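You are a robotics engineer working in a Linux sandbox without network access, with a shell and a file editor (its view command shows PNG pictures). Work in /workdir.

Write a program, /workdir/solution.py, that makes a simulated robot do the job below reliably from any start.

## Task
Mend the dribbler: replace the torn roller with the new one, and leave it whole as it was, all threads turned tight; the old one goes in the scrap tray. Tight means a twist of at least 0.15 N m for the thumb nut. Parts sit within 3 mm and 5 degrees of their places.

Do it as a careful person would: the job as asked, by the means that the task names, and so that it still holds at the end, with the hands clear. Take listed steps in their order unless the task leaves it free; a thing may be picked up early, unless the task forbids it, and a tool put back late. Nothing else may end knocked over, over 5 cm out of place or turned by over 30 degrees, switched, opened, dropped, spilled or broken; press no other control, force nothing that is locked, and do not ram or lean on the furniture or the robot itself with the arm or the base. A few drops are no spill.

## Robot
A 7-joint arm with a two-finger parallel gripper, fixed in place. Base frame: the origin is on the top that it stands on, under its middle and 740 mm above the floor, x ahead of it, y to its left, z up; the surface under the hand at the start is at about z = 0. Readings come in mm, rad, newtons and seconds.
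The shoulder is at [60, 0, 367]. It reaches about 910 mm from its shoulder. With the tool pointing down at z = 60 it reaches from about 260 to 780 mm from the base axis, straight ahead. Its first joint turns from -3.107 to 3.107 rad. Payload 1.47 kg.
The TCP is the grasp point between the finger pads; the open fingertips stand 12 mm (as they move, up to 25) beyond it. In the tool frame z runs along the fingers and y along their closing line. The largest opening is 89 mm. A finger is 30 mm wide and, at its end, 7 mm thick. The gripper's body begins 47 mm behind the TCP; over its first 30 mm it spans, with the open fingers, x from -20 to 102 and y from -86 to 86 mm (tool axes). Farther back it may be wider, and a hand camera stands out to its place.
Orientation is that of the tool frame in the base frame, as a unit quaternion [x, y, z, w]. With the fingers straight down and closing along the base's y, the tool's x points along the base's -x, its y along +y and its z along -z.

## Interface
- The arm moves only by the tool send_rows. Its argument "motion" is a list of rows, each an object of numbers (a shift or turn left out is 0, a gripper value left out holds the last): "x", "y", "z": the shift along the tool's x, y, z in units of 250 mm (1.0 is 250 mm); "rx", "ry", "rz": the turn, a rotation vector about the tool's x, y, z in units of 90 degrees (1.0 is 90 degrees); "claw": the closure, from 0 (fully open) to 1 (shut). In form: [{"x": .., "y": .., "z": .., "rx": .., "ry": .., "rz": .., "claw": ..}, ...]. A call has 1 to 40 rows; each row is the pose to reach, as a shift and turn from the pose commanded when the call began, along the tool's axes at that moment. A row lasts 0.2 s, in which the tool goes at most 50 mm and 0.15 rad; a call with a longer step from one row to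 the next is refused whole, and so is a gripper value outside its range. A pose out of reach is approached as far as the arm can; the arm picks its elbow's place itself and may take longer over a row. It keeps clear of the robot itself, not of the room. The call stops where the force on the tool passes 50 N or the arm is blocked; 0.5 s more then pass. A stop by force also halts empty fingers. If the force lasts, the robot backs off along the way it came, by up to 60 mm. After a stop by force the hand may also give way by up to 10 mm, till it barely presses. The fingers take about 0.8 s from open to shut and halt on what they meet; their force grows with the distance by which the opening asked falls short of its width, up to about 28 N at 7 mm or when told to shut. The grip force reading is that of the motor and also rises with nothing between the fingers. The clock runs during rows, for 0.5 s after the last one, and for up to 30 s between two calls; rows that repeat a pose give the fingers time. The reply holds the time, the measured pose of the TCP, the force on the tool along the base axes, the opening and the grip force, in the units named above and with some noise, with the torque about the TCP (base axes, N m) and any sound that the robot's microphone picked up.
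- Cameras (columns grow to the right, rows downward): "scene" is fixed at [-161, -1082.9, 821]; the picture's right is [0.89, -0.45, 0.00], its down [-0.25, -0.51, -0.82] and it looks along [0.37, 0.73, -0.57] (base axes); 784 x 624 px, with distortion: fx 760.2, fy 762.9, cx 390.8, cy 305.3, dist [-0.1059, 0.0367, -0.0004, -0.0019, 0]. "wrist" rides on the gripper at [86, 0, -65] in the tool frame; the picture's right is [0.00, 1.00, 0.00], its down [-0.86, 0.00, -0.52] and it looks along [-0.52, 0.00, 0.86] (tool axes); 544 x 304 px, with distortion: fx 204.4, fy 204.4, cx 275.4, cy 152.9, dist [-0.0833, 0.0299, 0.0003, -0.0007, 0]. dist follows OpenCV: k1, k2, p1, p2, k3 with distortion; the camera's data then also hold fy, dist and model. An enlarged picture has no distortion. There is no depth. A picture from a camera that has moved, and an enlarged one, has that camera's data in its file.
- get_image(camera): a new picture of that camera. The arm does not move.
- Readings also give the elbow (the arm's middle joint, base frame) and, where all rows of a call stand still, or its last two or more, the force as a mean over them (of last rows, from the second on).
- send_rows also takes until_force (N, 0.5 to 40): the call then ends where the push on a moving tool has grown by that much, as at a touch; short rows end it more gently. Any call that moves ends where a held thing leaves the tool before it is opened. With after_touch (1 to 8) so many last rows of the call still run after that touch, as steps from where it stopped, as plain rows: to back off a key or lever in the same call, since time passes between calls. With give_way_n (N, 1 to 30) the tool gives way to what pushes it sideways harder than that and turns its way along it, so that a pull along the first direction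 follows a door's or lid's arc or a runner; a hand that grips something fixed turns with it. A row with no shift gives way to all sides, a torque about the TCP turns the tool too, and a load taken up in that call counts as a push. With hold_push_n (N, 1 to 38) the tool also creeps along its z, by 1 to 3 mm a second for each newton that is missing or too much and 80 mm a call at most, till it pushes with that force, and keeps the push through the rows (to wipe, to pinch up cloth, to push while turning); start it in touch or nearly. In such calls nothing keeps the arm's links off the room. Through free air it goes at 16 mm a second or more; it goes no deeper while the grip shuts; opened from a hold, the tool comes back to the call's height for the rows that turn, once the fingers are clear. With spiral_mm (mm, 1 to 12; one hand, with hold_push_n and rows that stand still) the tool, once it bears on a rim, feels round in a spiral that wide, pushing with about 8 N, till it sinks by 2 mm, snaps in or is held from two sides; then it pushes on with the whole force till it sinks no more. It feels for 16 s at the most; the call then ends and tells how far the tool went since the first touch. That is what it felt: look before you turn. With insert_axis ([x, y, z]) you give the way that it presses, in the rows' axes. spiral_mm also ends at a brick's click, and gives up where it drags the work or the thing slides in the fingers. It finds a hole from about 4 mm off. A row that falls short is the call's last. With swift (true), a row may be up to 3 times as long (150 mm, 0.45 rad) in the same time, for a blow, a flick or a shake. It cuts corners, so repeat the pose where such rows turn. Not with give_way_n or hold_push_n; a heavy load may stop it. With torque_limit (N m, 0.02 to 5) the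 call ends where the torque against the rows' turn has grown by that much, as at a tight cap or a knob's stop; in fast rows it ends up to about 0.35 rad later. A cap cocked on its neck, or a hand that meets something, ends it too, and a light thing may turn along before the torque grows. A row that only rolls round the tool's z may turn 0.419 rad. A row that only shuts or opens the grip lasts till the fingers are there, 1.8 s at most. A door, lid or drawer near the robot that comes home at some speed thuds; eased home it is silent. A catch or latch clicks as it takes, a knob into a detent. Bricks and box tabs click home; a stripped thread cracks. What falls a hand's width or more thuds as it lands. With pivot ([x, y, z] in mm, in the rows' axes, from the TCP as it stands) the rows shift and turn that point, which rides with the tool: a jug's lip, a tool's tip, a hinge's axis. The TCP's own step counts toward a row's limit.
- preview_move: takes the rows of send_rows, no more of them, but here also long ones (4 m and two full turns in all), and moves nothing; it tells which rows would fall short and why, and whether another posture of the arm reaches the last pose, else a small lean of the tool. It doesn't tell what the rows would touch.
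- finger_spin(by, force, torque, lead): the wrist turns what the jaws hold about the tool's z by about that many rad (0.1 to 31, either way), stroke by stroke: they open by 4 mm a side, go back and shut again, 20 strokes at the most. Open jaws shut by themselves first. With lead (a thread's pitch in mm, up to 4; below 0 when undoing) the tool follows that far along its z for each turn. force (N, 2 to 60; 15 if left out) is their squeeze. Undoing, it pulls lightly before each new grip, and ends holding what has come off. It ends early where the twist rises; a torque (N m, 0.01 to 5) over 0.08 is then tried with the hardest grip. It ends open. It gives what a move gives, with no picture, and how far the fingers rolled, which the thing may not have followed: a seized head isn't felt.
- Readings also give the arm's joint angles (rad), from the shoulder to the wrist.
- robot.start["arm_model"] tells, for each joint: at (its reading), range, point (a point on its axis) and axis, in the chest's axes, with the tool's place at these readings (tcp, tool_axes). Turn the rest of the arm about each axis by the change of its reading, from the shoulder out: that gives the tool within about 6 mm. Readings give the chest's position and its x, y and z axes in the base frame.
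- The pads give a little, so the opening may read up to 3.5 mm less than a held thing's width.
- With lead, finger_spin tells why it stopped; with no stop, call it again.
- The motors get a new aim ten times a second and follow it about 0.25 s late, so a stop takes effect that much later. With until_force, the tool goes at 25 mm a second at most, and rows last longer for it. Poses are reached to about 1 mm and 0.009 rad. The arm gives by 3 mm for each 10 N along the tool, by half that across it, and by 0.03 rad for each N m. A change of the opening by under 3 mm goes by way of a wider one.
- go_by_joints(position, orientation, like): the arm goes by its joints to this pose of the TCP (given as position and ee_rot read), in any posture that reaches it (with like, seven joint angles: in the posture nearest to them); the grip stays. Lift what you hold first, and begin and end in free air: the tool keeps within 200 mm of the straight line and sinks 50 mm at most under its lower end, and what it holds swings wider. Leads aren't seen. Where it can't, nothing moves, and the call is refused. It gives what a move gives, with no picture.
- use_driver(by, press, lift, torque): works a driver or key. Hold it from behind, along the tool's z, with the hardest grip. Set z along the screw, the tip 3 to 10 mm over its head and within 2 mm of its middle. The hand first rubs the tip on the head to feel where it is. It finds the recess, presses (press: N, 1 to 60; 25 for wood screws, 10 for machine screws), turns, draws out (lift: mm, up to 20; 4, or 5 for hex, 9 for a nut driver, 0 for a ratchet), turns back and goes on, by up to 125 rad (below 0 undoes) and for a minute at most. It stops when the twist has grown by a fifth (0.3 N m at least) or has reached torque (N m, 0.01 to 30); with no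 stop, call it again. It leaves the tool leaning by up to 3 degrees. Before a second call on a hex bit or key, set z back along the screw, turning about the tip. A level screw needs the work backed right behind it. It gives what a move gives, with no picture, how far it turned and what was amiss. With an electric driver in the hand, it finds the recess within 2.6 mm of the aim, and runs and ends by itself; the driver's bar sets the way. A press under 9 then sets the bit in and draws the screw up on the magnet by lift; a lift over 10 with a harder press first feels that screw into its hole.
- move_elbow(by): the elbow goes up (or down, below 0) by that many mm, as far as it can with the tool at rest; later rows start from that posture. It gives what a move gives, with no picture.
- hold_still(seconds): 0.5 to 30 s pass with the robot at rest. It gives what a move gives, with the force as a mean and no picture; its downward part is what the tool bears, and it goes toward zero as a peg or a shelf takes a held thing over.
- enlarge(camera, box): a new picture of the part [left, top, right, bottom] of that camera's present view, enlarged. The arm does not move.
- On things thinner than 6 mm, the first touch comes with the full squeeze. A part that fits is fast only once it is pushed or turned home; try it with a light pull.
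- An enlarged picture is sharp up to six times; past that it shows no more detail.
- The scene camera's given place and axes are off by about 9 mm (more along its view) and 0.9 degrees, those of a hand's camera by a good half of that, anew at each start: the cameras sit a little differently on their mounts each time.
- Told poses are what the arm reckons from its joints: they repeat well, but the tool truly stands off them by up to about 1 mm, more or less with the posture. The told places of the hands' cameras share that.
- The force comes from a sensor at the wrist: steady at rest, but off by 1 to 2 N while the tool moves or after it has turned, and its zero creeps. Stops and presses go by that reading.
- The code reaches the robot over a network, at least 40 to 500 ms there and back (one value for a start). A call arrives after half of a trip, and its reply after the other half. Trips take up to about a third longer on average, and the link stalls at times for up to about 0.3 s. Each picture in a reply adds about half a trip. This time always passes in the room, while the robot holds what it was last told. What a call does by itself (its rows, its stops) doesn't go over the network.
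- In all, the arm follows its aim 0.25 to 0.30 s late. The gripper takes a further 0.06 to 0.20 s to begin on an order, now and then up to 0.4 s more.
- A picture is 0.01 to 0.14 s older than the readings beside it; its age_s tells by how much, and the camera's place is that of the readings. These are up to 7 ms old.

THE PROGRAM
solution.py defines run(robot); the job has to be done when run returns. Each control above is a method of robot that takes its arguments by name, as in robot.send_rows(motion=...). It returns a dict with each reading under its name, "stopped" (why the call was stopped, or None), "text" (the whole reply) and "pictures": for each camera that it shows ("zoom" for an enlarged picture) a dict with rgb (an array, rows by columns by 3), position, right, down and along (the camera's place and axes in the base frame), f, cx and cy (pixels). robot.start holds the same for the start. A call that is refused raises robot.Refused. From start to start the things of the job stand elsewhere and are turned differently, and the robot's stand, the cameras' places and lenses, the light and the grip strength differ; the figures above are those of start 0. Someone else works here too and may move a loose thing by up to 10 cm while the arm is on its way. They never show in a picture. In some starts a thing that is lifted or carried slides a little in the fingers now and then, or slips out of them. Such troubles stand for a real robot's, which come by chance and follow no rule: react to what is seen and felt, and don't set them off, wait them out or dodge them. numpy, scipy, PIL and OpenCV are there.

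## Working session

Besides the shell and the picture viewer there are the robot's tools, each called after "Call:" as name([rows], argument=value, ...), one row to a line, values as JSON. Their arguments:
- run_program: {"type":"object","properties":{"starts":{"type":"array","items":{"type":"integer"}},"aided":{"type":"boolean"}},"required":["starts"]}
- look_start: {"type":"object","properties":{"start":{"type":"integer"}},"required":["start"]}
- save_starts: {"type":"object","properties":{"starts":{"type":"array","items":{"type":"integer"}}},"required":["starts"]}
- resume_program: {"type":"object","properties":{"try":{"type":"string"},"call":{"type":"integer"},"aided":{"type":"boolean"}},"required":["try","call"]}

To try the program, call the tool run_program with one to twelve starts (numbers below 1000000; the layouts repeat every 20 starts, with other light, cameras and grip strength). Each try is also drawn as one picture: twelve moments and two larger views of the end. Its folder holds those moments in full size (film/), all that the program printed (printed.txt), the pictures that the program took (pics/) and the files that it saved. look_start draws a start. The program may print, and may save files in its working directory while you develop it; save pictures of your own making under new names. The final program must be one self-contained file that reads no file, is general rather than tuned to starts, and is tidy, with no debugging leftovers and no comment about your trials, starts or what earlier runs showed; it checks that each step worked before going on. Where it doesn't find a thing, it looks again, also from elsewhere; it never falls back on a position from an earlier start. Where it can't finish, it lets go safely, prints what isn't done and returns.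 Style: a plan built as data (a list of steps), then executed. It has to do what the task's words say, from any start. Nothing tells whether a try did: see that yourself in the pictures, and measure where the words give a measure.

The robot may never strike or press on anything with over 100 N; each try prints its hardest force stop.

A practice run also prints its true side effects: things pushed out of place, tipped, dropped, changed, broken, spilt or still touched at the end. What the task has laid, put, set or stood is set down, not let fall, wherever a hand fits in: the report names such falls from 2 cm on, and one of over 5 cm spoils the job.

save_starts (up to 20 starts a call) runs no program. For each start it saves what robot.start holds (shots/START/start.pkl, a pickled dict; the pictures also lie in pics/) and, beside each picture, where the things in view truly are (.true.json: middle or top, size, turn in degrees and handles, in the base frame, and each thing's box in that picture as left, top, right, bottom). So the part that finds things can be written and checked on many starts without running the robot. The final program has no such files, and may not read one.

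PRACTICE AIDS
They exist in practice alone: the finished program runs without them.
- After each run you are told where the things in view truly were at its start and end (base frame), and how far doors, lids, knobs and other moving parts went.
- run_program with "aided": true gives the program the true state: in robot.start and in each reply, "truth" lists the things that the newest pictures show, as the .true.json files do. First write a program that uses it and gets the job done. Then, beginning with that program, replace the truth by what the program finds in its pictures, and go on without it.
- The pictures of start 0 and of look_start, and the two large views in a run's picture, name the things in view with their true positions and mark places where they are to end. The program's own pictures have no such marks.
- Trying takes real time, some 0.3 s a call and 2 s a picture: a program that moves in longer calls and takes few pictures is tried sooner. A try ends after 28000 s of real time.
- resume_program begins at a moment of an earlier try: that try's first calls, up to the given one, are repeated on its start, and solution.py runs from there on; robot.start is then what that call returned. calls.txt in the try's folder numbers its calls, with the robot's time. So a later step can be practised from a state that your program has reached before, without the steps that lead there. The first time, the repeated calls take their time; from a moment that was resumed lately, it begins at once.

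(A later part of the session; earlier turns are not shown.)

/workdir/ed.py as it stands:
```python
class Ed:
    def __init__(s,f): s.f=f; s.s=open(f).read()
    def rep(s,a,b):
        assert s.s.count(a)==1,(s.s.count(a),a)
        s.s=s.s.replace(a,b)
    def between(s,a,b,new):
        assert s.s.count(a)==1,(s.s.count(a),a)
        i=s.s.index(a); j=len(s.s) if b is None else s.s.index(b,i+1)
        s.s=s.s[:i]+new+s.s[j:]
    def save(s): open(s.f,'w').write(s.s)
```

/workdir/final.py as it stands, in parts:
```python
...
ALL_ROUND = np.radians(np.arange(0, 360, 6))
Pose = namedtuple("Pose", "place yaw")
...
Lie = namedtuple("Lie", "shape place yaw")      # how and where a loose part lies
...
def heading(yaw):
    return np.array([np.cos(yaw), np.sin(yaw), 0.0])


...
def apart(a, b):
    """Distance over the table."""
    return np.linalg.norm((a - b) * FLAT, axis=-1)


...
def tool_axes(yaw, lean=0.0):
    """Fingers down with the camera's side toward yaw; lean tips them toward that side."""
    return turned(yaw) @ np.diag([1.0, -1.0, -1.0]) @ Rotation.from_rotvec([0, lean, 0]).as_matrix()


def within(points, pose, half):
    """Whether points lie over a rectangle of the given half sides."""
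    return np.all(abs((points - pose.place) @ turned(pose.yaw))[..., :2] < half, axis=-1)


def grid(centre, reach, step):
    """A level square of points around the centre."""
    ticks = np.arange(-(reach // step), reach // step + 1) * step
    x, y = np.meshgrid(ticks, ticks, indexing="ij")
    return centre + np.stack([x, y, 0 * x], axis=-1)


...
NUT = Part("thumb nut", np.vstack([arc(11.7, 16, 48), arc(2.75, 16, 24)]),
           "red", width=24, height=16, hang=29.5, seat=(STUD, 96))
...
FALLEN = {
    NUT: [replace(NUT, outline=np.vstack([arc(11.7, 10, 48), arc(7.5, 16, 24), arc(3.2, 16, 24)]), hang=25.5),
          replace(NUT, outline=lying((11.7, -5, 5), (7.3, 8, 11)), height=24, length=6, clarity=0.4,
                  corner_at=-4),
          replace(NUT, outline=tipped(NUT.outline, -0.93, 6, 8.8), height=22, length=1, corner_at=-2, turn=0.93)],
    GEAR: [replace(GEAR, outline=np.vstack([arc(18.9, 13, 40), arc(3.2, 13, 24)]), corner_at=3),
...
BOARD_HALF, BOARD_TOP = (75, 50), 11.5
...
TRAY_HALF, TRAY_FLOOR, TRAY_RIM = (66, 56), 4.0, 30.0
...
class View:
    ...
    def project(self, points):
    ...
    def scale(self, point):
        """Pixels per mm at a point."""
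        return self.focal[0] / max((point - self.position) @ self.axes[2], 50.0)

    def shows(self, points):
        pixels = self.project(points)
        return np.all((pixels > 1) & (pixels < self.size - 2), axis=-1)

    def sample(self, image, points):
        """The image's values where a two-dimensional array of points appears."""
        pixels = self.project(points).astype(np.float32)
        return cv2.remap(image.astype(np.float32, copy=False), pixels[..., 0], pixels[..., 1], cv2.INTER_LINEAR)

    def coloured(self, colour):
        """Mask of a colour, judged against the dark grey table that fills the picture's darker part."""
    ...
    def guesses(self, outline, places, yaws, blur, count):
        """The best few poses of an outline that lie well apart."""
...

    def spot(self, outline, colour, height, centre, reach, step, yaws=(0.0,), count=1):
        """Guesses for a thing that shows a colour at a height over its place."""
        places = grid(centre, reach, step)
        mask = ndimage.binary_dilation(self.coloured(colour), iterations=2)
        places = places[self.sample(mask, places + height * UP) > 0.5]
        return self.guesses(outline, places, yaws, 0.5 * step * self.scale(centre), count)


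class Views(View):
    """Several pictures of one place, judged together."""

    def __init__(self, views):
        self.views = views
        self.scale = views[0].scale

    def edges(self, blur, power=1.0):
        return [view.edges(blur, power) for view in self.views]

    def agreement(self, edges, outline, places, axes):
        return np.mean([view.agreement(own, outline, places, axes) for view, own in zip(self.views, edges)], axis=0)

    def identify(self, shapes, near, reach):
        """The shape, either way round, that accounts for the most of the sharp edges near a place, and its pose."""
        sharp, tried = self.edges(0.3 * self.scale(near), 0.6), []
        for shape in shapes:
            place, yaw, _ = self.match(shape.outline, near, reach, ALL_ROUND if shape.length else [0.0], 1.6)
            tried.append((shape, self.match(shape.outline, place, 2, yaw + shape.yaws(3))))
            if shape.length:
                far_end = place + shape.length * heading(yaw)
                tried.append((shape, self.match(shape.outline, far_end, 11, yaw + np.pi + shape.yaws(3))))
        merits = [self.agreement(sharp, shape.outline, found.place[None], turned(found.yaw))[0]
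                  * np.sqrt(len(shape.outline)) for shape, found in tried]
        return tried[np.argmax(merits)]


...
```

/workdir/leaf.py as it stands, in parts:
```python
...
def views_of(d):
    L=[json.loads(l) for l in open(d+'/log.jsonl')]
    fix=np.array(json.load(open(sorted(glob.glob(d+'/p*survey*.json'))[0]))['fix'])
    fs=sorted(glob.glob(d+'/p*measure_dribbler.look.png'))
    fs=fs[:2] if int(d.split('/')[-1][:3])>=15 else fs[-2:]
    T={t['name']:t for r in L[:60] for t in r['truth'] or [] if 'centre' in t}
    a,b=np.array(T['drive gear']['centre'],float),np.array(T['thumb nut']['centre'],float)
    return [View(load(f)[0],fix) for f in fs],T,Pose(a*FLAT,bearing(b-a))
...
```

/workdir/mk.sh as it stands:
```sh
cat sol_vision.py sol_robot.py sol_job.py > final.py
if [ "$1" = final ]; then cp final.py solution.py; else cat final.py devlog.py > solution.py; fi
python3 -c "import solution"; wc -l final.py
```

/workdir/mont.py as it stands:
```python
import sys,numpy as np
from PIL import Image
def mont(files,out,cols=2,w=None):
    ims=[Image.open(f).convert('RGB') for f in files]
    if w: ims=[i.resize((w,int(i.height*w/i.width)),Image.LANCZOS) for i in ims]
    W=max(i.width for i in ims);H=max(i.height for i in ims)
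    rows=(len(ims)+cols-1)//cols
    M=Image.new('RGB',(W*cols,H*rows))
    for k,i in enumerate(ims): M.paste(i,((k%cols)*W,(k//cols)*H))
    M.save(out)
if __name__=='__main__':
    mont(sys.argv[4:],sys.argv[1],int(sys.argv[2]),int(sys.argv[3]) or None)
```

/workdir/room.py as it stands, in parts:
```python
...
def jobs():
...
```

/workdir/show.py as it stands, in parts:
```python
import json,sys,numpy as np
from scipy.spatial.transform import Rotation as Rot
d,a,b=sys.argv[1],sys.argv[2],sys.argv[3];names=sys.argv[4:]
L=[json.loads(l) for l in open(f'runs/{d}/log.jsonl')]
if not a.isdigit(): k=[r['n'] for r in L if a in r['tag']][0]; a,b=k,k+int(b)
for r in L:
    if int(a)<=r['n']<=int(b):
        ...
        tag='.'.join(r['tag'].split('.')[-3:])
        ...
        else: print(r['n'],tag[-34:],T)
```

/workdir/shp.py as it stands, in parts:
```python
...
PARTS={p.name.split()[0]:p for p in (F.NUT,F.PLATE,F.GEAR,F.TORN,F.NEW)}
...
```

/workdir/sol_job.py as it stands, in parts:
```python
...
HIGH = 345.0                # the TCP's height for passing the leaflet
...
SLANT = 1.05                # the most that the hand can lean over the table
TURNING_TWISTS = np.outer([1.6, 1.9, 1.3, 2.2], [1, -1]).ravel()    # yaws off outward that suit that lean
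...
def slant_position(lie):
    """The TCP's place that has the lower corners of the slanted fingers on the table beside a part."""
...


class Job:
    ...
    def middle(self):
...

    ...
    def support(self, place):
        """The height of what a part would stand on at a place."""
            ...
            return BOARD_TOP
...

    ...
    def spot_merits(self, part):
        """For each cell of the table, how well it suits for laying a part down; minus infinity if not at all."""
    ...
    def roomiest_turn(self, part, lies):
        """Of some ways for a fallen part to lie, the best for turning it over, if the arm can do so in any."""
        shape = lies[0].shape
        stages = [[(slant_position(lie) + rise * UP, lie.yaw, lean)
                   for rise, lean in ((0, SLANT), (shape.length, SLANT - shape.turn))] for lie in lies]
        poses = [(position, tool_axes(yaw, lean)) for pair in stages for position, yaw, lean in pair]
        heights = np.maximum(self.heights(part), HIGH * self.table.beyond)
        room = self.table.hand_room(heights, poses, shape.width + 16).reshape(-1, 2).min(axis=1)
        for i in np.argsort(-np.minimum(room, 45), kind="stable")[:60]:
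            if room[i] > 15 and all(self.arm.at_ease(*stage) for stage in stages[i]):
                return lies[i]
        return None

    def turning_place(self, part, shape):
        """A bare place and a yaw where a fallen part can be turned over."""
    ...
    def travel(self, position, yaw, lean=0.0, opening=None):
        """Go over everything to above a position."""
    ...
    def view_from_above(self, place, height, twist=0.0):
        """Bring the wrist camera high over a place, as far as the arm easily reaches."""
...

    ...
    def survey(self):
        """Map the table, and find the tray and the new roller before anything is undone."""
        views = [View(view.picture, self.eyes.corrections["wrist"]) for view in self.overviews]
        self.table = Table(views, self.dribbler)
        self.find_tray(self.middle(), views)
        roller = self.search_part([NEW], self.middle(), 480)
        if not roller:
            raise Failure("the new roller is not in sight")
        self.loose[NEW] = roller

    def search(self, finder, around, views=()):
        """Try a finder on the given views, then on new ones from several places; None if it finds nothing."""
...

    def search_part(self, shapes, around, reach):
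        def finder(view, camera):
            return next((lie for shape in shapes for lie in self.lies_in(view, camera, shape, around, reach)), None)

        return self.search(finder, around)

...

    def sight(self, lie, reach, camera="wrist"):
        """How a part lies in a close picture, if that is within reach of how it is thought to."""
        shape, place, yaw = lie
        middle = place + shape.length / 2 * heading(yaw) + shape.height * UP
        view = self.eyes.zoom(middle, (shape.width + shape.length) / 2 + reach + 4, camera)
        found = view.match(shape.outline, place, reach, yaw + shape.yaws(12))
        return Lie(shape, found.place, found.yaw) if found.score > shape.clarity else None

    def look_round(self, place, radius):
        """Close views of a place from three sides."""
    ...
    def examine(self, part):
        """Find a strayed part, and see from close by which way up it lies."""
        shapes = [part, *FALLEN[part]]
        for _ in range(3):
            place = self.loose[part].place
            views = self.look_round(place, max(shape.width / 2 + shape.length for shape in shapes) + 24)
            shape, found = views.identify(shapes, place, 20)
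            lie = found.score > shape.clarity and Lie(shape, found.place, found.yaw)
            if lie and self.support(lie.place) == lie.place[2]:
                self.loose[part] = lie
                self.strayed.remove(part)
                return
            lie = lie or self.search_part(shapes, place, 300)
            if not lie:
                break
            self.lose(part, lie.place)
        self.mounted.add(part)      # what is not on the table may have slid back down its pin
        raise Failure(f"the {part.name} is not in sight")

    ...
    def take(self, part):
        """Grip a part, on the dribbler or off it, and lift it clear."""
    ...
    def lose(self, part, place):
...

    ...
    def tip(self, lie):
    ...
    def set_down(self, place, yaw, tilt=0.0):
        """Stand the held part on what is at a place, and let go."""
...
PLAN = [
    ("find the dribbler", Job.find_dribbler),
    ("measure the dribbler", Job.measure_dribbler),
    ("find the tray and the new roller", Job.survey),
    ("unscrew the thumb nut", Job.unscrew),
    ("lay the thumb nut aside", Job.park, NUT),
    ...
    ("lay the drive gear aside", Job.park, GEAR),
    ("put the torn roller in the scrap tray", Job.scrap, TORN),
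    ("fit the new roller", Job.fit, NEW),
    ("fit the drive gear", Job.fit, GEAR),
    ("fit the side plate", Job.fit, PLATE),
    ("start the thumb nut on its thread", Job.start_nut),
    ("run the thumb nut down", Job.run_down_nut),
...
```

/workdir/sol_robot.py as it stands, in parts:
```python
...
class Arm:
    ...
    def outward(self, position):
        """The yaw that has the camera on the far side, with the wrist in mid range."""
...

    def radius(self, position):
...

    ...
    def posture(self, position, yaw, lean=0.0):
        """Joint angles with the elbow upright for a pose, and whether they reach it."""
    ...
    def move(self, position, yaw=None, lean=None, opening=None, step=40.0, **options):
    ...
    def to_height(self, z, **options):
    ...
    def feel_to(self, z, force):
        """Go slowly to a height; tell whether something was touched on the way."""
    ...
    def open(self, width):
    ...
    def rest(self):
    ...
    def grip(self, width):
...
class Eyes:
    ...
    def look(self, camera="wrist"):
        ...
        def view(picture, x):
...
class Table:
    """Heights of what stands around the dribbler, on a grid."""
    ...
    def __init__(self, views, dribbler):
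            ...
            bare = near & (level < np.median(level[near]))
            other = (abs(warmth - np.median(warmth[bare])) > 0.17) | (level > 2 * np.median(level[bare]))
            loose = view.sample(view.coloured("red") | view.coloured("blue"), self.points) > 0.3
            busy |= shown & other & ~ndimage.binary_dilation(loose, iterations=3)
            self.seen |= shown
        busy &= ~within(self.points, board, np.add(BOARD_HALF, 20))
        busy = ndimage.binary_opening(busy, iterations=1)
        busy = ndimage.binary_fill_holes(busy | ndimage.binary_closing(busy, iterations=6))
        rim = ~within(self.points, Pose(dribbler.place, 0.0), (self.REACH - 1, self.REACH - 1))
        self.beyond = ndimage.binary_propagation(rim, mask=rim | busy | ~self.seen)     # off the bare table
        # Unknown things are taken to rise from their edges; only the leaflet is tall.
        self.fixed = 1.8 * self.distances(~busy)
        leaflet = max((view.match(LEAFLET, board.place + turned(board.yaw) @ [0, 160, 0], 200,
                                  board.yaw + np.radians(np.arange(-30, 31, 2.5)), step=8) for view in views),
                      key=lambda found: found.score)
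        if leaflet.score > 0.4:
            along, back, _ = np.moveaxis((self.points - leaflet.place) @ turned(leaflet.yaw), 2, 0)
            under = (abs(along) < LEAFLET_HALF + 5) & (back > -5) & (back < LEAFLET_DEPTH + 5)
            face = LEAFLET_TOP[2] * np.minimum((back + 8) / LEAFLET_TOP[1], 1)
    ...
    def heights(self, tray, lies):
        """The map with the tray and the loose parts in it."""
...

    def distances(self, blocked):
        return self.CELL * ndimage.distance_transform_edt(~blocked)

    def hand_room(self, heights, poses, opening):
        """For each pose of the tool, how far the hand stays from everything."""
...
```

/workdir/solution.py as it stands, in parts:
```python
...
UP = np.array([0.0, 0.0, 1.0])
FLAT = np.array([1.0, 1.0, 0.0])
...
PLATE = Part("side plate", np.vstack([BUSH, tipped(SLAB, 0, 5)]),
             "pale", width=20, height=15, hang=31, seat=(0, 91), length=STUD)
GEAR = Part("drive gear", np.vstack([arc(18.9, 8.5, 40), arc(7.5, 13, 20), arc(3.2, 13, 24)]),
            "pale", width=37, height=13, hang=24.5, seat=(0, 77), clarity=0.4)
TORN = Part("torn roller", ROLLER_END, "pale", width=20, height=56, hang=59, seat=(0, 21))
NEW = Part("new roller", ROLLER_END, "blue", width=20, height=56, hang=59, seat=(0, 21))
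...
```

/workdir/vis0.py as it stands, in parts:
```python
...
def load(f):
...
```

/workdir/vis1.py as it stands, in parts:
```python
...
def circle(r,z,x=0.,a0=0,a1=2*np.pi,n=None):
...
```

View /workdir/m.png

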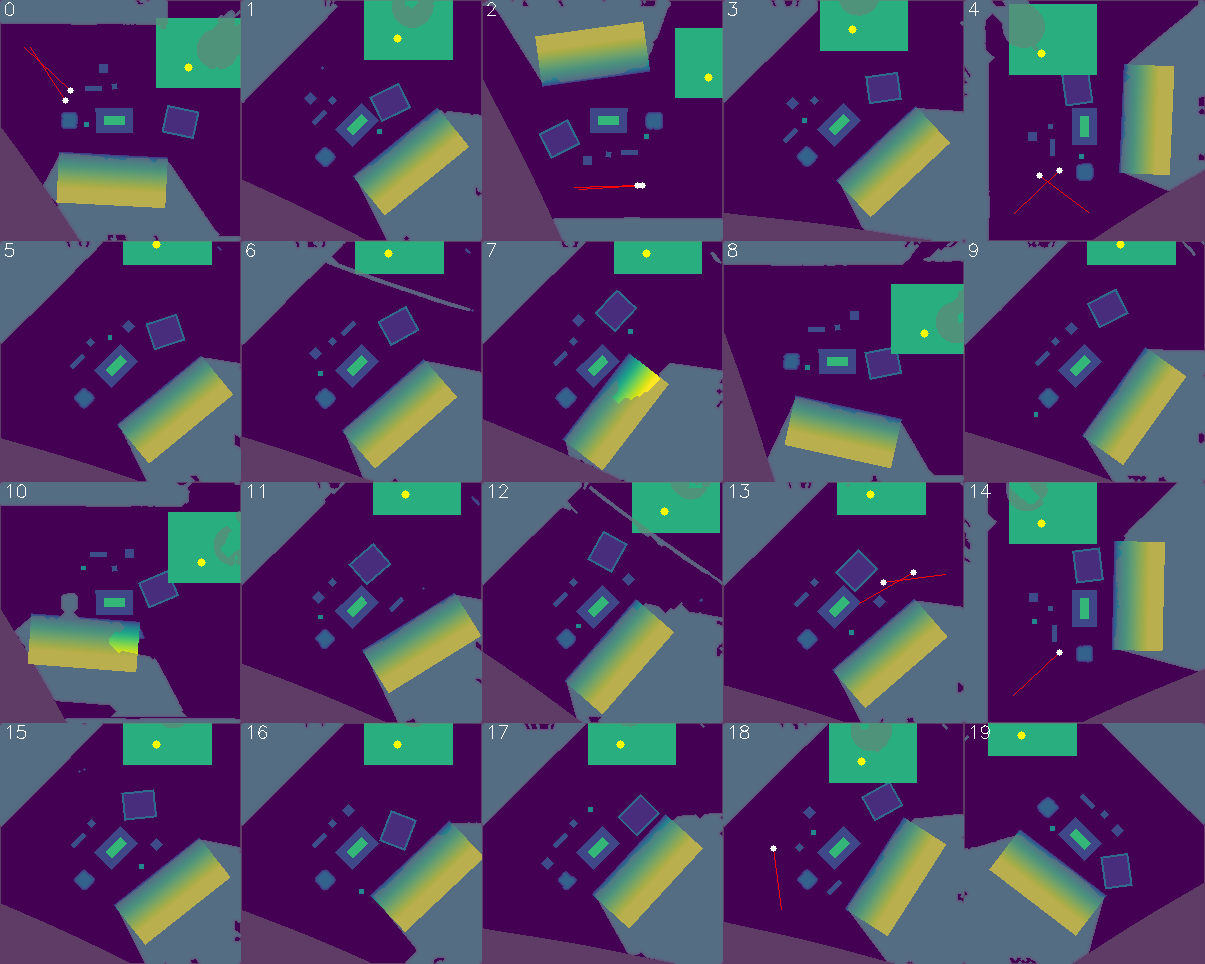

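```bash
cd /workdir; cat > t8.py <<'EOF'
from room import *
for n,j in jobs():
    if n not in (3,15): continue
    shape=FALLEN[NUT][1]
    merits,spots=j.spot_merits(NUT)[::5,::5].ravel(),j.table.points[::5,::5].reshape(-1,3)
    merits[abs(j.arm.radius(spots)-460)>110]=-np.inf
    print(n,np.isfinite(merits).sum())
    H=np.maximum(j.heights(NUT),HIGH*j.table.beyond)
    for i in np.argsort(-merits)[:60:12]:
        out=[]
        for t in TURNING_TWISTS[:4]:
            l=Lie(shape,spots[i],j.arm.outward(spots[i])+t); P=[(slant_position(l),tool_axes(l.yaw,le)) for le in (SLANT,SLANT-np.pi/2)]
            out.append((j.table.hand_room(H,P,40).round().tolist(),[j.arm.posture(P[0][0],l.yaw,le)[0][[2,5,6]].round(1).tolist() for le in (SLANT,)]))
        print(spots[i].round(),out)
EOF
python3 t8.py
```

```text
3 220
[ 421. -319.    0.] [([-25.0, -2.0], [[0.0, 1.3, -2.7]]), ([3.0, 7.0], [[-0.0, 1.3, 2.7]]), ([-23.0, -1.0], [[0.0, 1.5, -2.7]]), ([-0.0, 0.0], [[-0.0, 1.5, 2.7]])]
[ 441. -359.    0.] [([-28.0, 1.0], [[0.0, 1.3, -2.6]]), ([18.0, -1.0], [[-0.0, 1.3, 2.6]]), ([-30.0, -0.0], [[0.0, 1.6, -2.6]]), ([4.0, -0.0], [[-0.0, 1.6, 2.6]])]
[ 261. -319.    0.] [([-48.0, 3.0], [[0.0, 1.2, -2.9]]), ([-0.0, -30.0], [[-0.0, 1.2, 2.9]]), ([-48.0, 3.0], [[0.0, 1.3, -2.9]]), ([4.0, -25.0], [[-0.0, 1.3, 2.9]])]
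[ 301. -359.    0.] [([-48.0, 17.0], [[0.0, 1.2, -2.8]]), ([8.0, -30.0], [[-0.0, 1.2, 2.8]]), ([-48.0, 8.0], [[0.0, 1.4, -2.8]]), ([13.0, -25.0], [[-0.0, 1.4, 2.8]])]
[ 401. -419.    0.] [([-44.0, 26.0], [[0.0, 1.4, -2.6]]), ([18.0, -17.0], [[-0.0, 1.4, 2.6]]), ([-45.0, 31.0], [[0.0, 1.6, -2.5]]), ([37.0, -14.0], [[-0.0, 1.6, 2.5]])]
15 178
[ 356. -245.    0.] [([-12.0, -0.0], [[0.0, 1.2, -2.9]]), ([-4.0, 37.0], [[-0.0, 1.2, 2.9]]), ([-7.0, -0.0], [[0.0, 1.3, -2.9]]), ([-4.0, 36.0], [[-0.0, 1.3, 2.9]])]
[ 296. -285.    0.] [([-28.0, 56.0], [[0.0, 1.2, -2.9]]), ([-2.0, -1.0], [[-0.0, 1.2, 2.9]]), ([-27.0, 55.0], [[0.0, 1.3, -2.9]]), ([-1.0, -0.0], [[-0.0, 1.3, 2.9]])]
[ 276. -305.    0.] [([-35.0, 52.0], [[0.0, 1.2, -2.9]]), ([-1.0, -5.0], [[-0.0, 1.2, 2.9]]), ([-35.0, 59.0], [[0.0, 1.3, -2.9]]), ([-0.0, -3.0], [[-0.0, 1.3, 2.9]])]
[ 436. -425.    0.] [([-28.0, 15.0], [[0.0, 1.4, -2.5]]), ([-0.0, -1.0], [[-0.0, 1.4, 2.5]]), ([-27.0, -0.0], [[0.0, 1.7, -2.4]]), ([11.0, -1.0], [[-0.0, 1.7, 2.4]])]
[ 296. -385.    0.] [([-44.0, 46.0], [[0.0, 1.3, -2.8]]), ([3.0, -17.0], [[-0.0, 1.3, 2.8]]), ([-44.0, 48.0], [[0.0, 1.4, -2.7]]), ([-0.0, -12.0], [[-0.0, 1.4, 2.7]])]
```

```bash
cd /workdir; cat > e7.py <<'EOF'
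from ed import Ed
e=Ed('sol_robot.py')
e.between("        rim = ~within(self.points, Pose(dribbler","        # Unknown things",'''        # Where the bare table ends behind the dribbler, there may be a wall.
        self.wall = (busy | ~self.seen) & ((self.points - board.place) @ heading(board.yaw + np.pi / 2) > 300)
''')
e.save()
e=Ed('sol_job.py')
e.rep("self.table.beyond","self.table.wall")
e.save()
EOF
python3 e7.py; sh mk.sh; sed -i 's/table.beyond/table.wall/g' room.py; python3 room.py
```

```text
1320 final.py
0 [(496, 1.6), (456, 1.9), (496, 1.6), (503, 1.9)] 0.7s
1 [(547, 1.6), (517, 2.2), (547, 1.6), (559, 1.9)] 0.4s
2 [(508, -1.3), (478, -1.3), (499, -1.3), (534, -1.3)] 0.7s
3 [(569, 1.3), (512, 1.6), (569, 1.3), (482, 2.2)] 0.7s
4 [(465, 1.6), (428, -2.2), (485, 1.3), (487, 1.9)] 0.6s
5 [(431, -2.2), (547, 1.6), (387, -1.9), (365, 1.9)] 0.7s
6 [(382, -2.2), (382, -1.9), (382, -1.6), (570, -1.9)] 0.8s
7 [(353, -1.9), (560, 1.3), (353, -1.9), (480, -2.2)] 0.6s
8 [(530, 1.6), (434, 1.9), (530, 1.6), (545, 1.9)] 0.7s
9 [(353, -1.9), (547, 1.6), (353, -1.9), (353, -1.9)] 0.6s
10 [(363, -1.9), (565, 1.6), (363, -1.9), (546, 1.6)] 0.8s
11 [(447, 1.6), (351, -1.6), (354, -1.6), (351, -1.6)] 0.5s
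12 [(459, 1.9), (559, 1.9), (448, -2.2), (498, -2.2)] 0.4s
13 [(355, -1.6), (496, 1.6), (355, -1.6), (356, -1.6)] 0.7s
14 [(535, 1.6), (495, 2.2), (535, 1.3), (436, 1.6)] 0.5s
15 [(362, -2.2), (524, 1.3), (362, -2.2), (553, 1.6)] 0.6s
16 [(361, -1.9), (524, 1.3), (361, -1.9), (553, 1.6)] 0.5s
17 [(361, -2.2), (446, 1.6), (546, 1.3), (531, 1.6)] 0.5s
18 [(452, 1.9), (424, 1.6), (508, 1.6), (424, 1.6)] 0.6s
19 [(364, 1.9), (376, -1.6), (364, 1.9), (464, 2.2)] 0.5s
```

View /workdir/m.png

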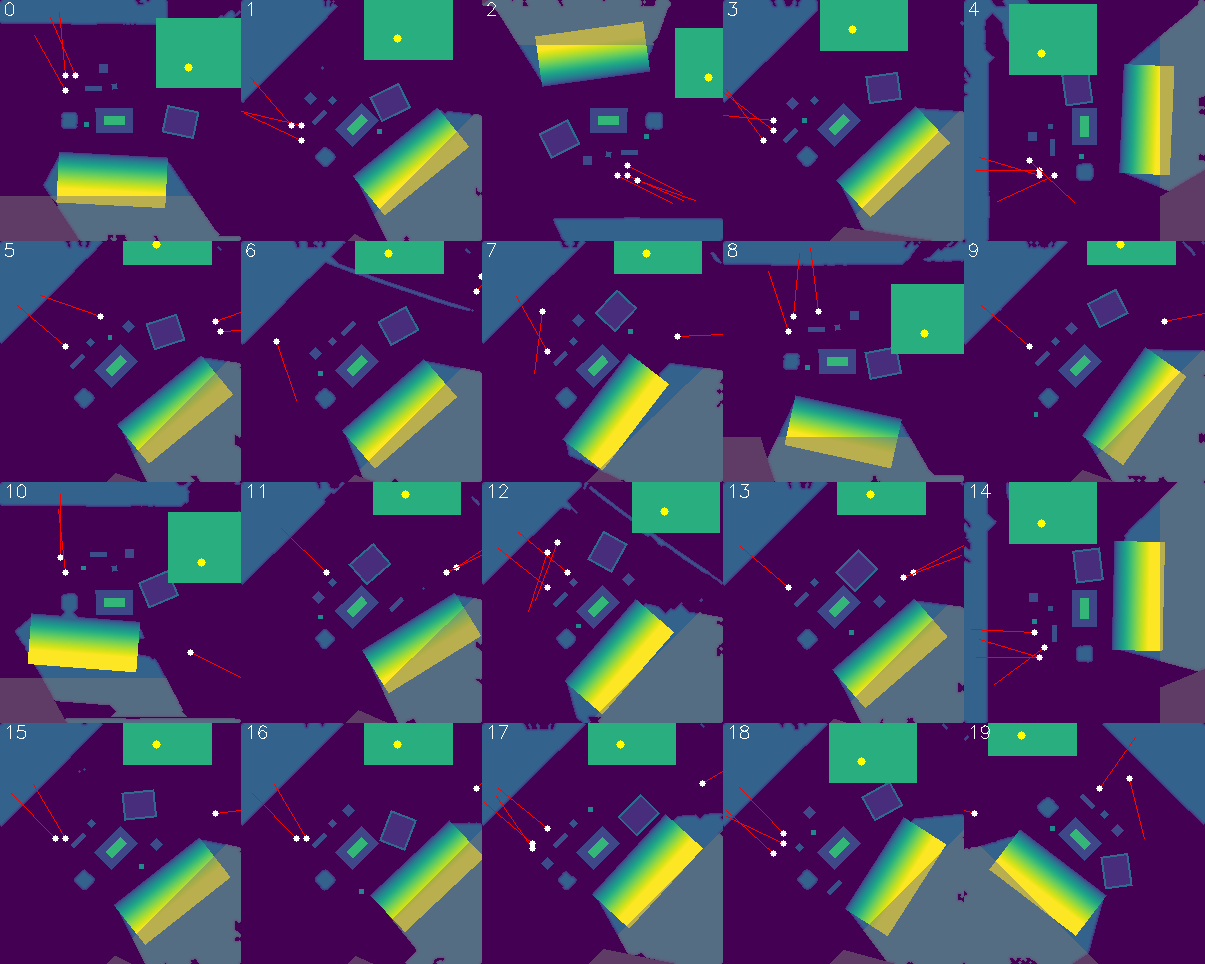

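```bash
cd /workdir; cat > e8.py <<'EOF'
from ed import Ed
e=Ed('sol_robot.py')
e.between("        # Where the bare table ends","        # Unknown things",'''        # There may be a wall where the map ends, and where the bare table ends behind the dribbler.
        self.wall = (busy | ~self.seen) & ((self.points - board.place) @ heading(board.yaw + np.pi / 2) > 300)
        self.wall[[0, -1]] = self.wall[:, [0, -1]] = True
''')
e.save()
e=Ed('sol_job.py')
e.rep("np.minimum(room, 45)","np.minimum(room, 30)")
e.save()
EOF
python3 e8.py; sh mk.sh; python3 room.py | grep -c None; cp devtest.py devtest_cycle.py; cat > devtest.py <<'EOF'

# ---- test: lay parts the wrong way up, then let the program cope
def tilt_of(job,part):
    job.arm.rest()
    return [(t['tilt'],[int(x) for x in t['centre']]) for t in job.arm.robot.last['truth'] or [] if t['name']==part.name]
def spoil(job, part, times):
    job.take(part)
    _, spot, yaw = job.turning_place(part, FALLEN[part][-1])
    job.set_down(spot, yaw - (job.hold.turn if part.length else 0))
    p=spot
    for k in range(times):
        if part in (NEW,TORN):
            a=job.arm; job.travel(p,yaw,0,36); a.move(a.aim[0],lean=SLANT); a.move(p+145*UP-16*tool_axes(yaw,SLANT)[:,2]); a.to_height(45)
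            a.grip(20); a.to_height(90); a.move(a.aim[0],lean=SLANT-np.pi/2); a.feel_to(15,4); a.open(36); a.to_height(155); a.move(a.aim[0],lean=0)
        else:
            shape = replace(part, corner_at={NUT: -1, GEAR: 2, PLATE: 8}[part], turn=1.92 if part is PLATE else np.pi/2, width=25 if part is PLATE else part.width)
            if k: shape = replace(FALLEN[part][1], corner_at=-3)
            job.tip(Lie(shape, p, yaw))
        t=tilt_of(job,part)
        if t: p=np.array(t[0][1])*FLAT+(0 if k or part is not NUT else -3)*heading(yaw)
    print('spoiled',part.name,t,end='; ')
    job.lose(part, job.middle()+np.r_[np.random.uniform(-60,60,2),0])
_ex=Job.examine
def _e(s,part):
    _ex(s,part); l=s.loose[part]
    print('ex',([part]+FALLEN[part]).index(l.shape),'true',[t[0] for t in tilt_of(s,part)],'n',s.arm.robot.n,end='; ')
Job.examine=_e
def once(part,times):
    done=[]
    def f(job):
        if not done:
            done.append(1); print(); spoil(job,part,times)
    return ('spoil '+part.name,f)
def before(title,step): PLAN.insert([p[0] for p in PLAN].index(title),step)
before("put the torn roller in the scrap tray",once(TORN,1))
before("fit the new roller",once(NEW,1))
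before("fit the drive gear",once(GEAR,2))
before("fit the side plate",once(PLATE,1))
before("start the thumb nut on its thread",once(NUT,2))
EOF
cat devtest.py >> solution.py; python3 -c "import solution"
```

```text
1321 final.py
0
```

Call:
run_program(starts=[27,12,4], aided=true)

```text
start 27: the program ran to its end; ended at 1745 s after 891 calls; force stops 0; side effects: none; picture: runs/023_start27/film.png
truly, at the start (base frame, mm): new roller middle [371.0, -68.0, 28.0], turned -43.0 degrees; drive gear middle [492.0, -180.0, 84.0], turned -45.0 degrees; side plate middle [508.0, -197.0, 98.0], turned -45.0 degrees; thumb nut middle [525.0, -214.0, 104.0], turned -45.0 degrees; torn roller middle [492.0, -180.0, 49.0], turned -45.0 degrees; scrap tray top [289.0, -126.0, 4.0], turned -43.0 degrees; scrap tray middle [289.0, -126.0, 15.0], turned -43.0 degrees
truly, at the end (base frame, mm): new roller middle [492.0, -180.0, 49.0], turned 177.0 degrees; drive gear middle [492.0, -180.0, 84.0], turned -57.0 degrees; side plate middle [509.0, -197.0, 98.0], turned -45.0 degrees; thumb nut middle [525.0, -214.0, 104.0], turned -170.0 degrees; torn roller middle [299.0, -129.0, 14.0], turned 62.0 degrees; scrap tray top [289.0, -126.0, 4.0], turned -43.0 degrees; leaflet middle [692.0, -127.0, 133.0], turned -37.0 degrees; scrap tray middle [289.0, -126.0, 15.0], turned -43.0 degrees

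spoiled torn roller [(90, [367, -400, 10])]; put the torn roller in the scrap tray: the torn roller is not in sight
put the torn roller in the scrap tray: the fingers closed to 6 mm instead of 20 mm
ex 1 true [90] n 243; put the torn roller in the scrap tray: the torn roller is not in sight
put the torn roller in the scrap tray: the fingers closed to 6 mm instead of 20 mm
ex 1 true [90] n 322; 
spoiled new roller [(90, [369, -400, 10])]; ex 1 true [90] n 387; ex 1 true [90] n 411; ex 1 true [90] n 436; ex 0 true [0] n 456; 
spoiled drive gear [(180, [273, -316, 7])]; ex 1 true [180] n 536; ex 1 true [180] n 558; ex 2 true [90] n 580; ex 2 true [90] n 603; ex 0 true [0] n 625; 
spoil side plate: the part slipped out of the fingers
ex 0 true [0] n 661; 
spoiled thumb nut [(180, [365, -348, 8])]; ex 1 true [180] n 739; ex 2 true [90] n 761; ex 2 true [90] n 784; ex 0 true [0] n 805; The dribbler is mended and the torn roller is in the scrap tray.
t 1745.0 calls 891

start 12: the program ran to its end; ended at 584 s after 306 calls; force stops 0; side effects: none; picture: runs/023_start12/film.png
truly, at the start (base frame, mm): new roller middle [515.0, -347.0, 28.0], turned -136.0 degrees; drive gear middle [421.0, -251.0, 84.0], turned -45.0 degrees; side plate middle [438.0, -268.0, 98.0], turned -45.0 degrees; thumb nut middle [455.0, -285.0, 104.0], turned -45.0 degrees; torn roller middle [421.0, -251.0, 49.0], turned -45.0 degrees; scrap tray top [218.0, -231.0, 4.0], turned -29.0 degrees; leaflet middle [636.0, -185.0, 133.0], turned -40.0 degrees; scrap tray middle [218.0, -231.0, 15.0], turned -29.0 degrees
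truly, at the end (base frame, mm): new roller middle [515.0, -347.0, 28.0], turned -136.0 degrees; drive gear middle [321.0, -139.0, 7.0], turned -28.0 degrees; side plate middle [408.0, -419.0, 8.0], turned -45.0 degrees; thumb nut middle [341.0, -367.0, 8.0], turned 7.0 degrees; torn roller middle [240.0, -414.0, 10.0], turned -44.0 degrees; scrap tray top [218.0, -231.0, 4.0], turned -29.0 degrees; leaflet middle [636.0, -185.0, 133.0], turned -40.0 degrees; scrap tray middle [218.0, -231.0, 15.0], turned -29.0 degrees

spoiled torn roller [(90, [240, -414, 10])]; put the torn roller in the scrap tray: the torn roller is not in sight
put the torn roller in the scrap tray: the fingers closed to 6 mm instead of 20 mm
put the torn roller in the scrap tray: the torn roller is not in sight
put the torn roller in the scrap tray: the fingers closed to 6 mm instead of 20 mm
put the torn roller in the scrap tray: the torn roller is not in sight
put the torn roller in the scrap tray: the fingers closed to 6 mm instead of 20 mm
Not done: put the torn roller in the scrap tray; spoil new roller; fit the new roller; spoil drive gear; fit the drive gear; spoil side plate; fit the side plate; spoil thumb nut; start the thumb nut on its thread; run the thumb nut down; tighten the thumb nut; check the dribbler with the hand clear
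t 583.9 calls 306

start 4: the program ran to its end; ended at 511 s after 276 calls; force stops 0; side effects: none; picture: runs/023_start4/film.png
truly, at the start (base frame, mm): new roller middle [468.0, 157.0, 28.0], turned -95.0 degrees; drive gear middle [325.0, 170.0, 84.0], turned 0.0 degrees; side plate middle [349.0, 170.0, 98.0], turned 0.0 degrees; thumb nut middle [373.0, 170.0, 104.0], turned 0.0 degrees; torn roller middle [325.0, 170.0, 49.0], turned 0.0 degrees; scrap tray top [196.0, 141.0, 4.0], turned 8.0 degrees
truly, at the end (base frame, mm): new roller middle [468.0, 157.0, 28.0], turned -95.0 degrees; drive gear middle [393.0, -37.0, 7.0], turned -7.0 degrees; side plate middle [432.0, 42.0, 8.0], turned 1.0 degrees; thumb nut middle [349.0, 34.0, 8.0], turned 57.0 degrees; torn roller middle [546.0, -2.0, 10.0], turned 5.0 degrees; scrap tray top [196.0, 141.0, 4.0], turned 8.0 degrees; scrap tray middle [196.0, 141.0, 15.0], turned 8.0 degrees; leaflet middle [325.0, 418.0, 133.0], turned -3.0 degrees

spoiled torn roller [(90, [546, -2, 10])]; put the torn roller in the scrap tray: the torn roller is not in sight
put the torn roller in the scrap tray: the fingers closed to 6 mm instead of 20 mm
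put the torn roller in the scrap tray: the torn roller is not in sight
put the torn roller in the scrap tray: the fingers closed to 6 mm instead of 20 mm
put the torn roller in the scrap tray: the torn roller is not in sight
put the torn roller in the scrap tray: the fingers closed to 6 mm instead of 20 mm
Not done: put the torn roller in the scrap tray; spoil new roller; fit the new roller; spoil drive gear; fit the drive gear; spoil side plate; fit the side plate; spoil thumb nut; start the thumb nut on its thread; run the thumb nut down; tighten the thumb nut; check the dribbler with the hand clear
t 510.9 calls 276
```

```bash
cd /workdir; R=runs/023_start12; ls $R | grep png | sed -n '/scrap/p' | head -30 | cut -c1-80 | tr '\n' ' '; python3 show.py 023_start27 648 662 plate | cut -c1-140; python3 mont.py m.png 2 760 $(ls $R/p*scrap*look.png $R/p*examine*look.png 2>/dev/null| sort -u | head -2) $(ls runs/023_start27/p24*look_round*png | head -1) $(ls runs/023_start4/p*examine*look.png | head -1)
```

```text
p161_scrap._e.examine.look_round.zoom.png p163_scrap._e.examine.look_round.zoom.png p165_scrap._e.examine.look_round.zoom.png p167_scrap._e.examine.search_part.search.view_from_above.look.png p168_scrap._e.examine.search_part.search.finder.lies_in.sight.zoom.png p170_scrap._e.examine.look_round.zoom.png p173_scrap._e.examine.look_round.zoom.png p176_scrap._e.examine.look_round.zoom.png p179_scrap._e.examine.search_part.search.view_from_above.look.png p180_scrap._e.examine.search_part.search.finder.lies_in.sight.zoom.png p181_scrap._e.examine.search_part.search.finder.lies_in.sight.zoom.png p182_scrap._e.examine.search_part.search.finder.lies_in.sight.zoom.png p183_scrap._e.examine.search_part.search.finder.lies_in.sight.zoom.png p184_scrap._e.examine.search_part.search.finder.lies_in.sight.zoom.png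 p185_scrap._e.examine.search_part.search.finder.lies_in.sight.zoom.png p186_scrap._e.examine.search_part.search.finder.lies_in.sight.zoom.png p187_scrap._e.examine.search_part.search.finder.lies_in.sight.zoom.png p189_scrap._e.examine.look_round.zoom.png p191_scrap._e.examine.look_round.zoom.png p193_scrap._e.examine.look_round.zoom.png p195_scrap._e.examine.search_part.search.view_from_above.look.png p196_scrap._e.examine.search_part.search.finder.lies_in.sight.zoom.png p205_scrap._e.examine.look_round.zoom.png p207_scrap._e.examine.look_round.zoom.png p209_scrap._e.examine.look_round.zoom.png p211_scrap._e.examine.search_part.search.view_from_above.look.png p212_scrap._e.examine.search_part.search.finder.lies_in.sight.zoom.png p214_scrap._e.examine.look_round.zoom.png p216_scrap._e.examine.look_round.zoom.png p219_scrap._e.examine.look_round.zoom.png 648 approach.sight.zoom side[480, -348, 8]y-46t0
649 take.take_loose.approach [462.4, -330.9, 56.9] w 36.1 F [0, 0, 0] Tz 0.0 j7 -0.3  side[480, -348, 8]y-46t0 
650 close_on.feel_to.to_height [462.4, -331.2, 30.7] w 36.1 F [-1, 0, 0] Tz 0.0 j7 -0.3  side[480, -348, 8]y-46t0 
651 take_loose.close_on.grip [462.5, -331.1, 31.0] w 20.9 F [-1, 0, 1] Tz 0.0 j7 -0.3  side[480, -349, 8]y-46t0 
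652 take_loose.sight.zoom side[480, -349, 8]y-46t0
653 take_loose.lift.to_height [462.7, -330.4, 162.1] w 16.1 F [0, -1, 0] Tz 0.0 j7 -0.2  side[493, -365, 16]y-50t7 
654 set_down.travel.right_elbow [462.6, -331.2, 161.1] w 0.0 F [0, -1, 0] Tz 0.0 j7 -0.1  side[491, -368, 8]y-40t0 
655 examine.look_round.travel [462.9, -330.9, 155.7] w 60.1 F [-1, 0, 0] Tz 0.01 j7 -2.0  side[491, -368, 8]y-40t0 
656 examine.look_round.zoom side[491, -368, 8]y-40t0
657 examine.look_round.travel [461.9, -331.4, 154.9] w 60.1 F [0, -1, 0] Tz 0.0 j7 -0.2  side[491, -368, 8]y-40t0 
658 examine.look_round.zoom side[491, -368, 8]y-40t0
659 examine.look_round.travel [462.4, -330.6, 155.0] w 60.1 F [0, 0, 0] Tz 0.03 j7 1.6  side[491, -368, 8]y-40t0 
660 examine.look_round.zoom side[491, -368, 8]y-40t0
661 _e.tilt_of.rest [462.4, -330.8, 155.0] w 60.1 F [0, 0, 0] Tz 0.03 j7 1.6  side[491, -368, 8]y-40t0 
662 approach.travel.right_elbow [462.4, -330.9, 154.9] w 60.1 F [0, 0, 0] Tz 0.03 j7 1.8  side[491, -368, 8]y-40t0 
```

View /workdir/m.png

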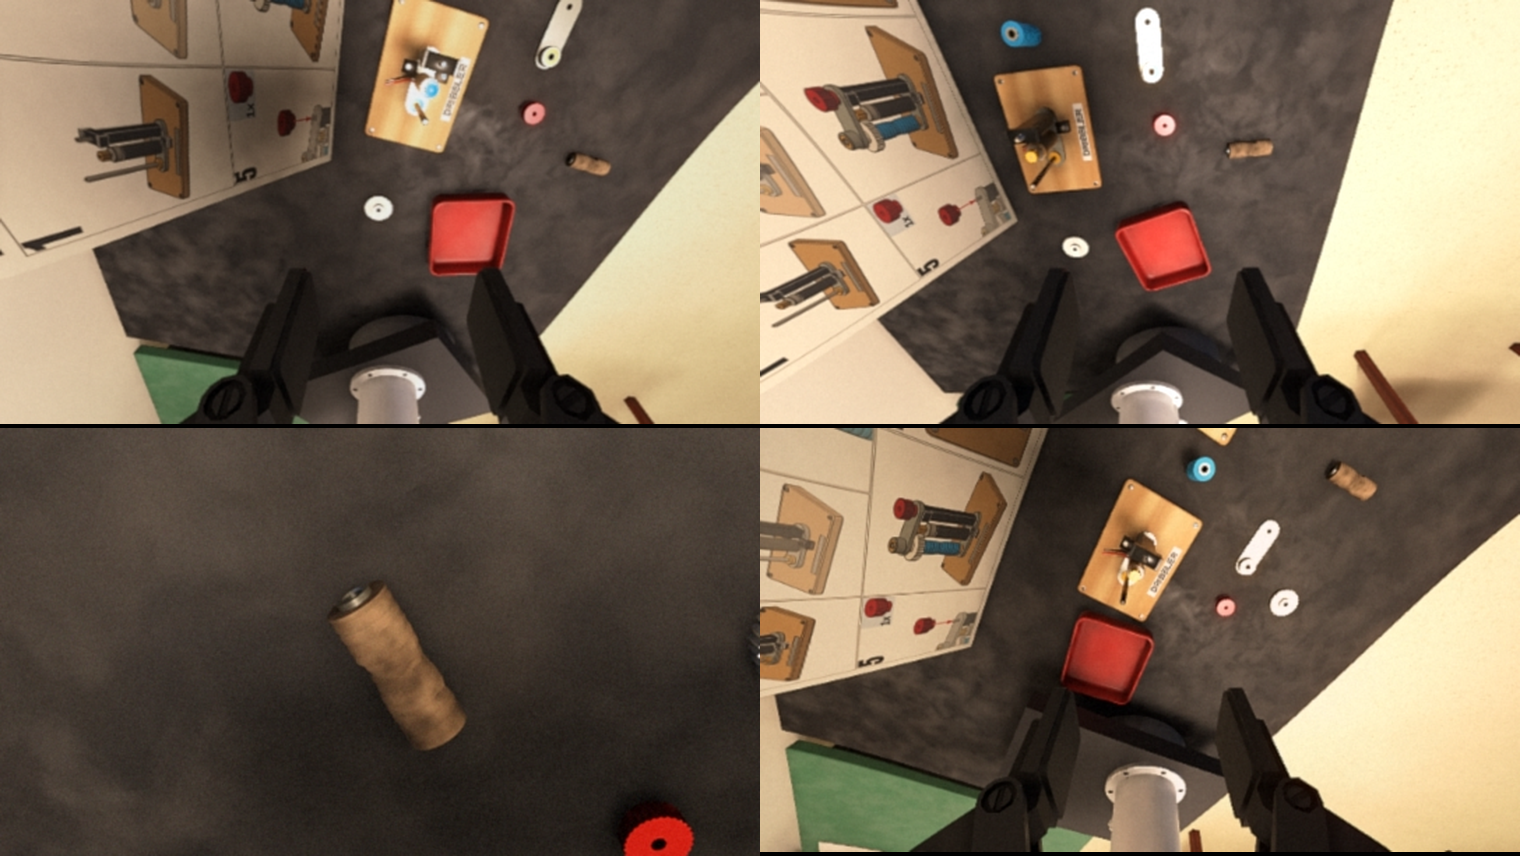

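```bash
cd /workdir; cat > e9.py <<'EOF'
from ed import Ed
e=Ed('sol_vision.py')
e.between("    def spot(self","class Views(",'''    def spot(self, outline, colour, height, centre, reach, step, yaws=(0.0,), count=1, allowed=None):
        """Guesses for a thing that shows a colour at a height over its place."""
        places = grid(centre, reach, step)
        mask = ndimage.binary_dilation(self.coloured(colour), iterations=2)
        places = places[self.sample(mask, places + height * UP) > 0.5]
        if allowed:
            places = places[allowed(places)]
        return self.guesses(outline, places, yaws, 0.5 * step * self.scale(centre), count)


''')
e.save()
e=Ed('sol_robot.py')
e.rep('''    def distances(self''','''    def at(self, heights, points):
        return ndimage.map_coordinates(heights, (points - self.points[0, 0])[:, :2].T / self.CELL, order=0, cval=99)

    def meets_sight(self, heights, eye, point):
        """Whether the line of sight through a point meets anything taller than the board."""
        ray = eye + np.outer((eye[2] - self.LEVELS) / (eye[2] - point[2]), point - eye)
        return np.any(self.at(heights, ray) > np.maximum(self.LEVELS, BOARD_TOP))

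    def distances(self''')
e.save()
e=Ed('sol_job.py')
e.between("    def search_part(","    def sight(",'''    def search_part(self, part, shapes, around, reach, ruled_out=()):
        """Check the likeliest places of a part in close pictures."""
        def finder(view, camera):
            lies = [lie for lie in self.likely_lies(view, part, shapes, around, reach)
                    if all(apart(lie.place, place) > 20 for place in ruled_out)]
            return next(filter(None, (self.sight(lie, 12, camera) for lie in lies[:10])), None)

        return self.search(finder, around)

    def likely_lies(self, view, part, shapes, around, reach):
        """Guesses from a wide view, the best first. One that may be a known thing counts for less."""
        heights, ranked = self.heights(part), []
        for shape in shapes:
            yaws = ALL_ROUND[::2] if shape.length else [0.0]
            for guess in view.spot(shape.outline, shape.colour, shape.height, around * FLAT, reach, 2, yaws, 12,
                                   lambda places: self.table.at(heights, places) < 25):
                top = guess.place + shape.height * UP
                for level in (BOARD_TOP, TRAY_FLOOR, 0.0):
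                    place = guess.place + (top - view.position) * level / (top - view.position)[2]
                    if self.support(place) == level:
                        break
                doubt = self.table.meets_sight(heights, view.position, top) + (level == BOARD_TOP) / 2
                ranked.append((guess.score - 0.3 * doubt, Lie(shape, place, guess.yaw)))
        return [lie for _, lie in sorted(ranked, key=lambda pair: -pair[0])]

''')
e.rep("self.search_part([NEW], self.middle(), 480)","self.search_part(NEW, [NEW], self.middle(), 470)")
e.between("        shapes = [part, *FALLEN[part]]","        self.mounted.add(part)      # what is not",'''        shapes, around, ruled_out = [part, *FALLEN[part]], self.loose[part].place, []
        for _ in range(6):
            place = self.loose[part].place
            views = self.look_round(place, max(shape.width / 2 + shape.length for shape in shapes) + 24)
            shape, found = views.identify(shapes, place, 20)
            lie = Lie(shape, found.place, found.yaw)
            if found.score < shape.clarity:
                ruled_out.append(place)
                lie = self.search_part(part, shapes, around, 400, ruled_out[1:])
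                if not lie:
                    break
            elif self.support(lie.place) == lie.place[2]:
                self.loose[part] = lie
                self.strayed.remove(part)
                return
            self.lose(part, lie.place)
        self.lose(part, around)
''')
e.save()
EOF
python3 e9.py; sh mk.sh; cat > far.py <<'EOF'
import glob,json,pickle,sys,types,time,numpy as np
from final import *
from leaf import views_of
from shp import view,PARTS
st=pickle.load(open('shots/0/start.pkl','rb'))
def job_of(d):
    vs,T,dr=views_of(d); j=Job(types.SimpleNamespace(start=st)); j.dribbler=dr; j.table=Table(vs,dr)
    L=[json.loads(l) for l in open(d+'/log.jsonl')]
    tr=[t for r in L[:60] for t in r['truth'] or [] if t['name']=='scrap tray'][0]
    j.tray=Pose(np.array(tr.get('centre',tr.get('top')),float)*FLAT,np.radians(tr['yaw'])); return j
for d in sorted(sum([glob.glob(a) for a in sys.argv[1:]],[])):
    j=job_of(d); fs=sorted(glob.glob(d+'/p*examine*view_from_above.look.png'))
    for f in fs[::max(1,len(fs)//3)][:4]:
        v,T=view(f); j.loose={}
        for p in PARTS.values():
            t=T.get(p.name)
            if t and t['centre'][2]<40 and not (p is NEW and t['centre'][2]>35):
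                y=np.radians(t['yaw']); j.loose[p]=Lie(p,np.array(t['centre'])*FLAT-(24*heading(y) if p is PLATE else 0),y)
        out=[]
        for p,l in j.loose.items():
            if not v.shows(l.place+10*UP): continue
            t0=time.time(); R=j.likely_lies(v,p,[p,*FALLEN[p]],v.position,400); c=np.array(T[p.name]['centre'])
            k=[i for i,r in enumerate(R) if apart(r.place+r.shape.length/2*heading(r.yaw),c)<14]
            out.append(f"{p.name[:4]} t{T[p.name]['tilt']} #{k[0] if k else '-'} {time.time()-t0:.0f}s")
        print(d[5:],f.split('/')[-1][:4],'; '.join(out),flush=True)
EOF
timeout 560 python3 far.py 'runs/023*' 'runs/020*'
```

```text
1339 final.py
020_start0 p142 thum t90 #10 3s; new  t0 #0 0s
020_start0 p170 thum t180 #0 2s; new  t0 #1 0s
023_start12 p167 thum t0 #0 3s; side t0 #0 51s; driv t0 #0 13s; torn t90 #0 18s
023_start12 p211 thum t0 #- 3s; side t0 #0 53s; driv t0 #0 13s; torn t90 #0 18s
023_start12 p262 thum t0 #- 3s; side t0 #0 49s; driv t0 #0 11s; torn t90 #0 15s
023_start27 p168 thum t0 #3 3s; side t0 #0 37s; driv t0 #0 10s; torn t90 #- 13s; new  t0 #2 0s
023_start27 p222 thum t0 #0 2s; side t0 #0 47s; driv t0 #0 12s; torn t90 #0 17s; new  t0 #2 0s
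023_start27 p294 thum t0 #0 2s; side t0 #0 50s; driv t0 #0 13s; torn t90 #0 18s; new  t0 #0 0s
023_start27 p731 thum t180 #4 3s; torn t90 #- 16s
```

```bash
cd /workdir; cat > t9.py <<'EOF'
import sys; sys.argv=sys.argv[:1]
from far import *
import cv2
ims=[]
for d,n,p in (('runs/020_start0',142,NUT),('runs/023_start12',211,NUT),('runs/023_start27',168,TORN),('runs/023_start27',731,NUT)):
    j=job_of(d); v,T=view(glob.glob(f'{d}/p{n}*png')[0]); S=[p,*FALLEN[p]]
    R=j.likely_lies(v,p,S,v.position,400); im=cv2.resize(v.picture['rgb'][:,:,::-1],None,fx=1.4,fy=1.4)
    m=cv2.resize(v.coloured(p.colour).astype(np.uint8),im.shape[1::-1],interpolation=0); cs,_=cv2.findContours(m,cv2.RETR_LIST,cv2.CHAIN_APPROX_NONE); cv2.drawContours(im,cs,-1,(255,200,0),1)
    for i,r in enumerate(R[:12]): cv2.putText(im,f'{i}',tuple((v.project(r.place+r.shape.height*UP)*1.4).astype(int).tolist()),0,0.45,(0,255,0),1)
    cv2.circle(im,tuple((v.project(np.array(T[p.name]['centre'],float))*1.4).astype(int).tolist()),24,(255,0,255),1); ims.append(im)
cv2.imwrite('m.png',np.vstack([np.hstack(ims[:2]),np.hstack(ims[2:])]))
EOF
python3 t9.py
```

```text
(no output)
```

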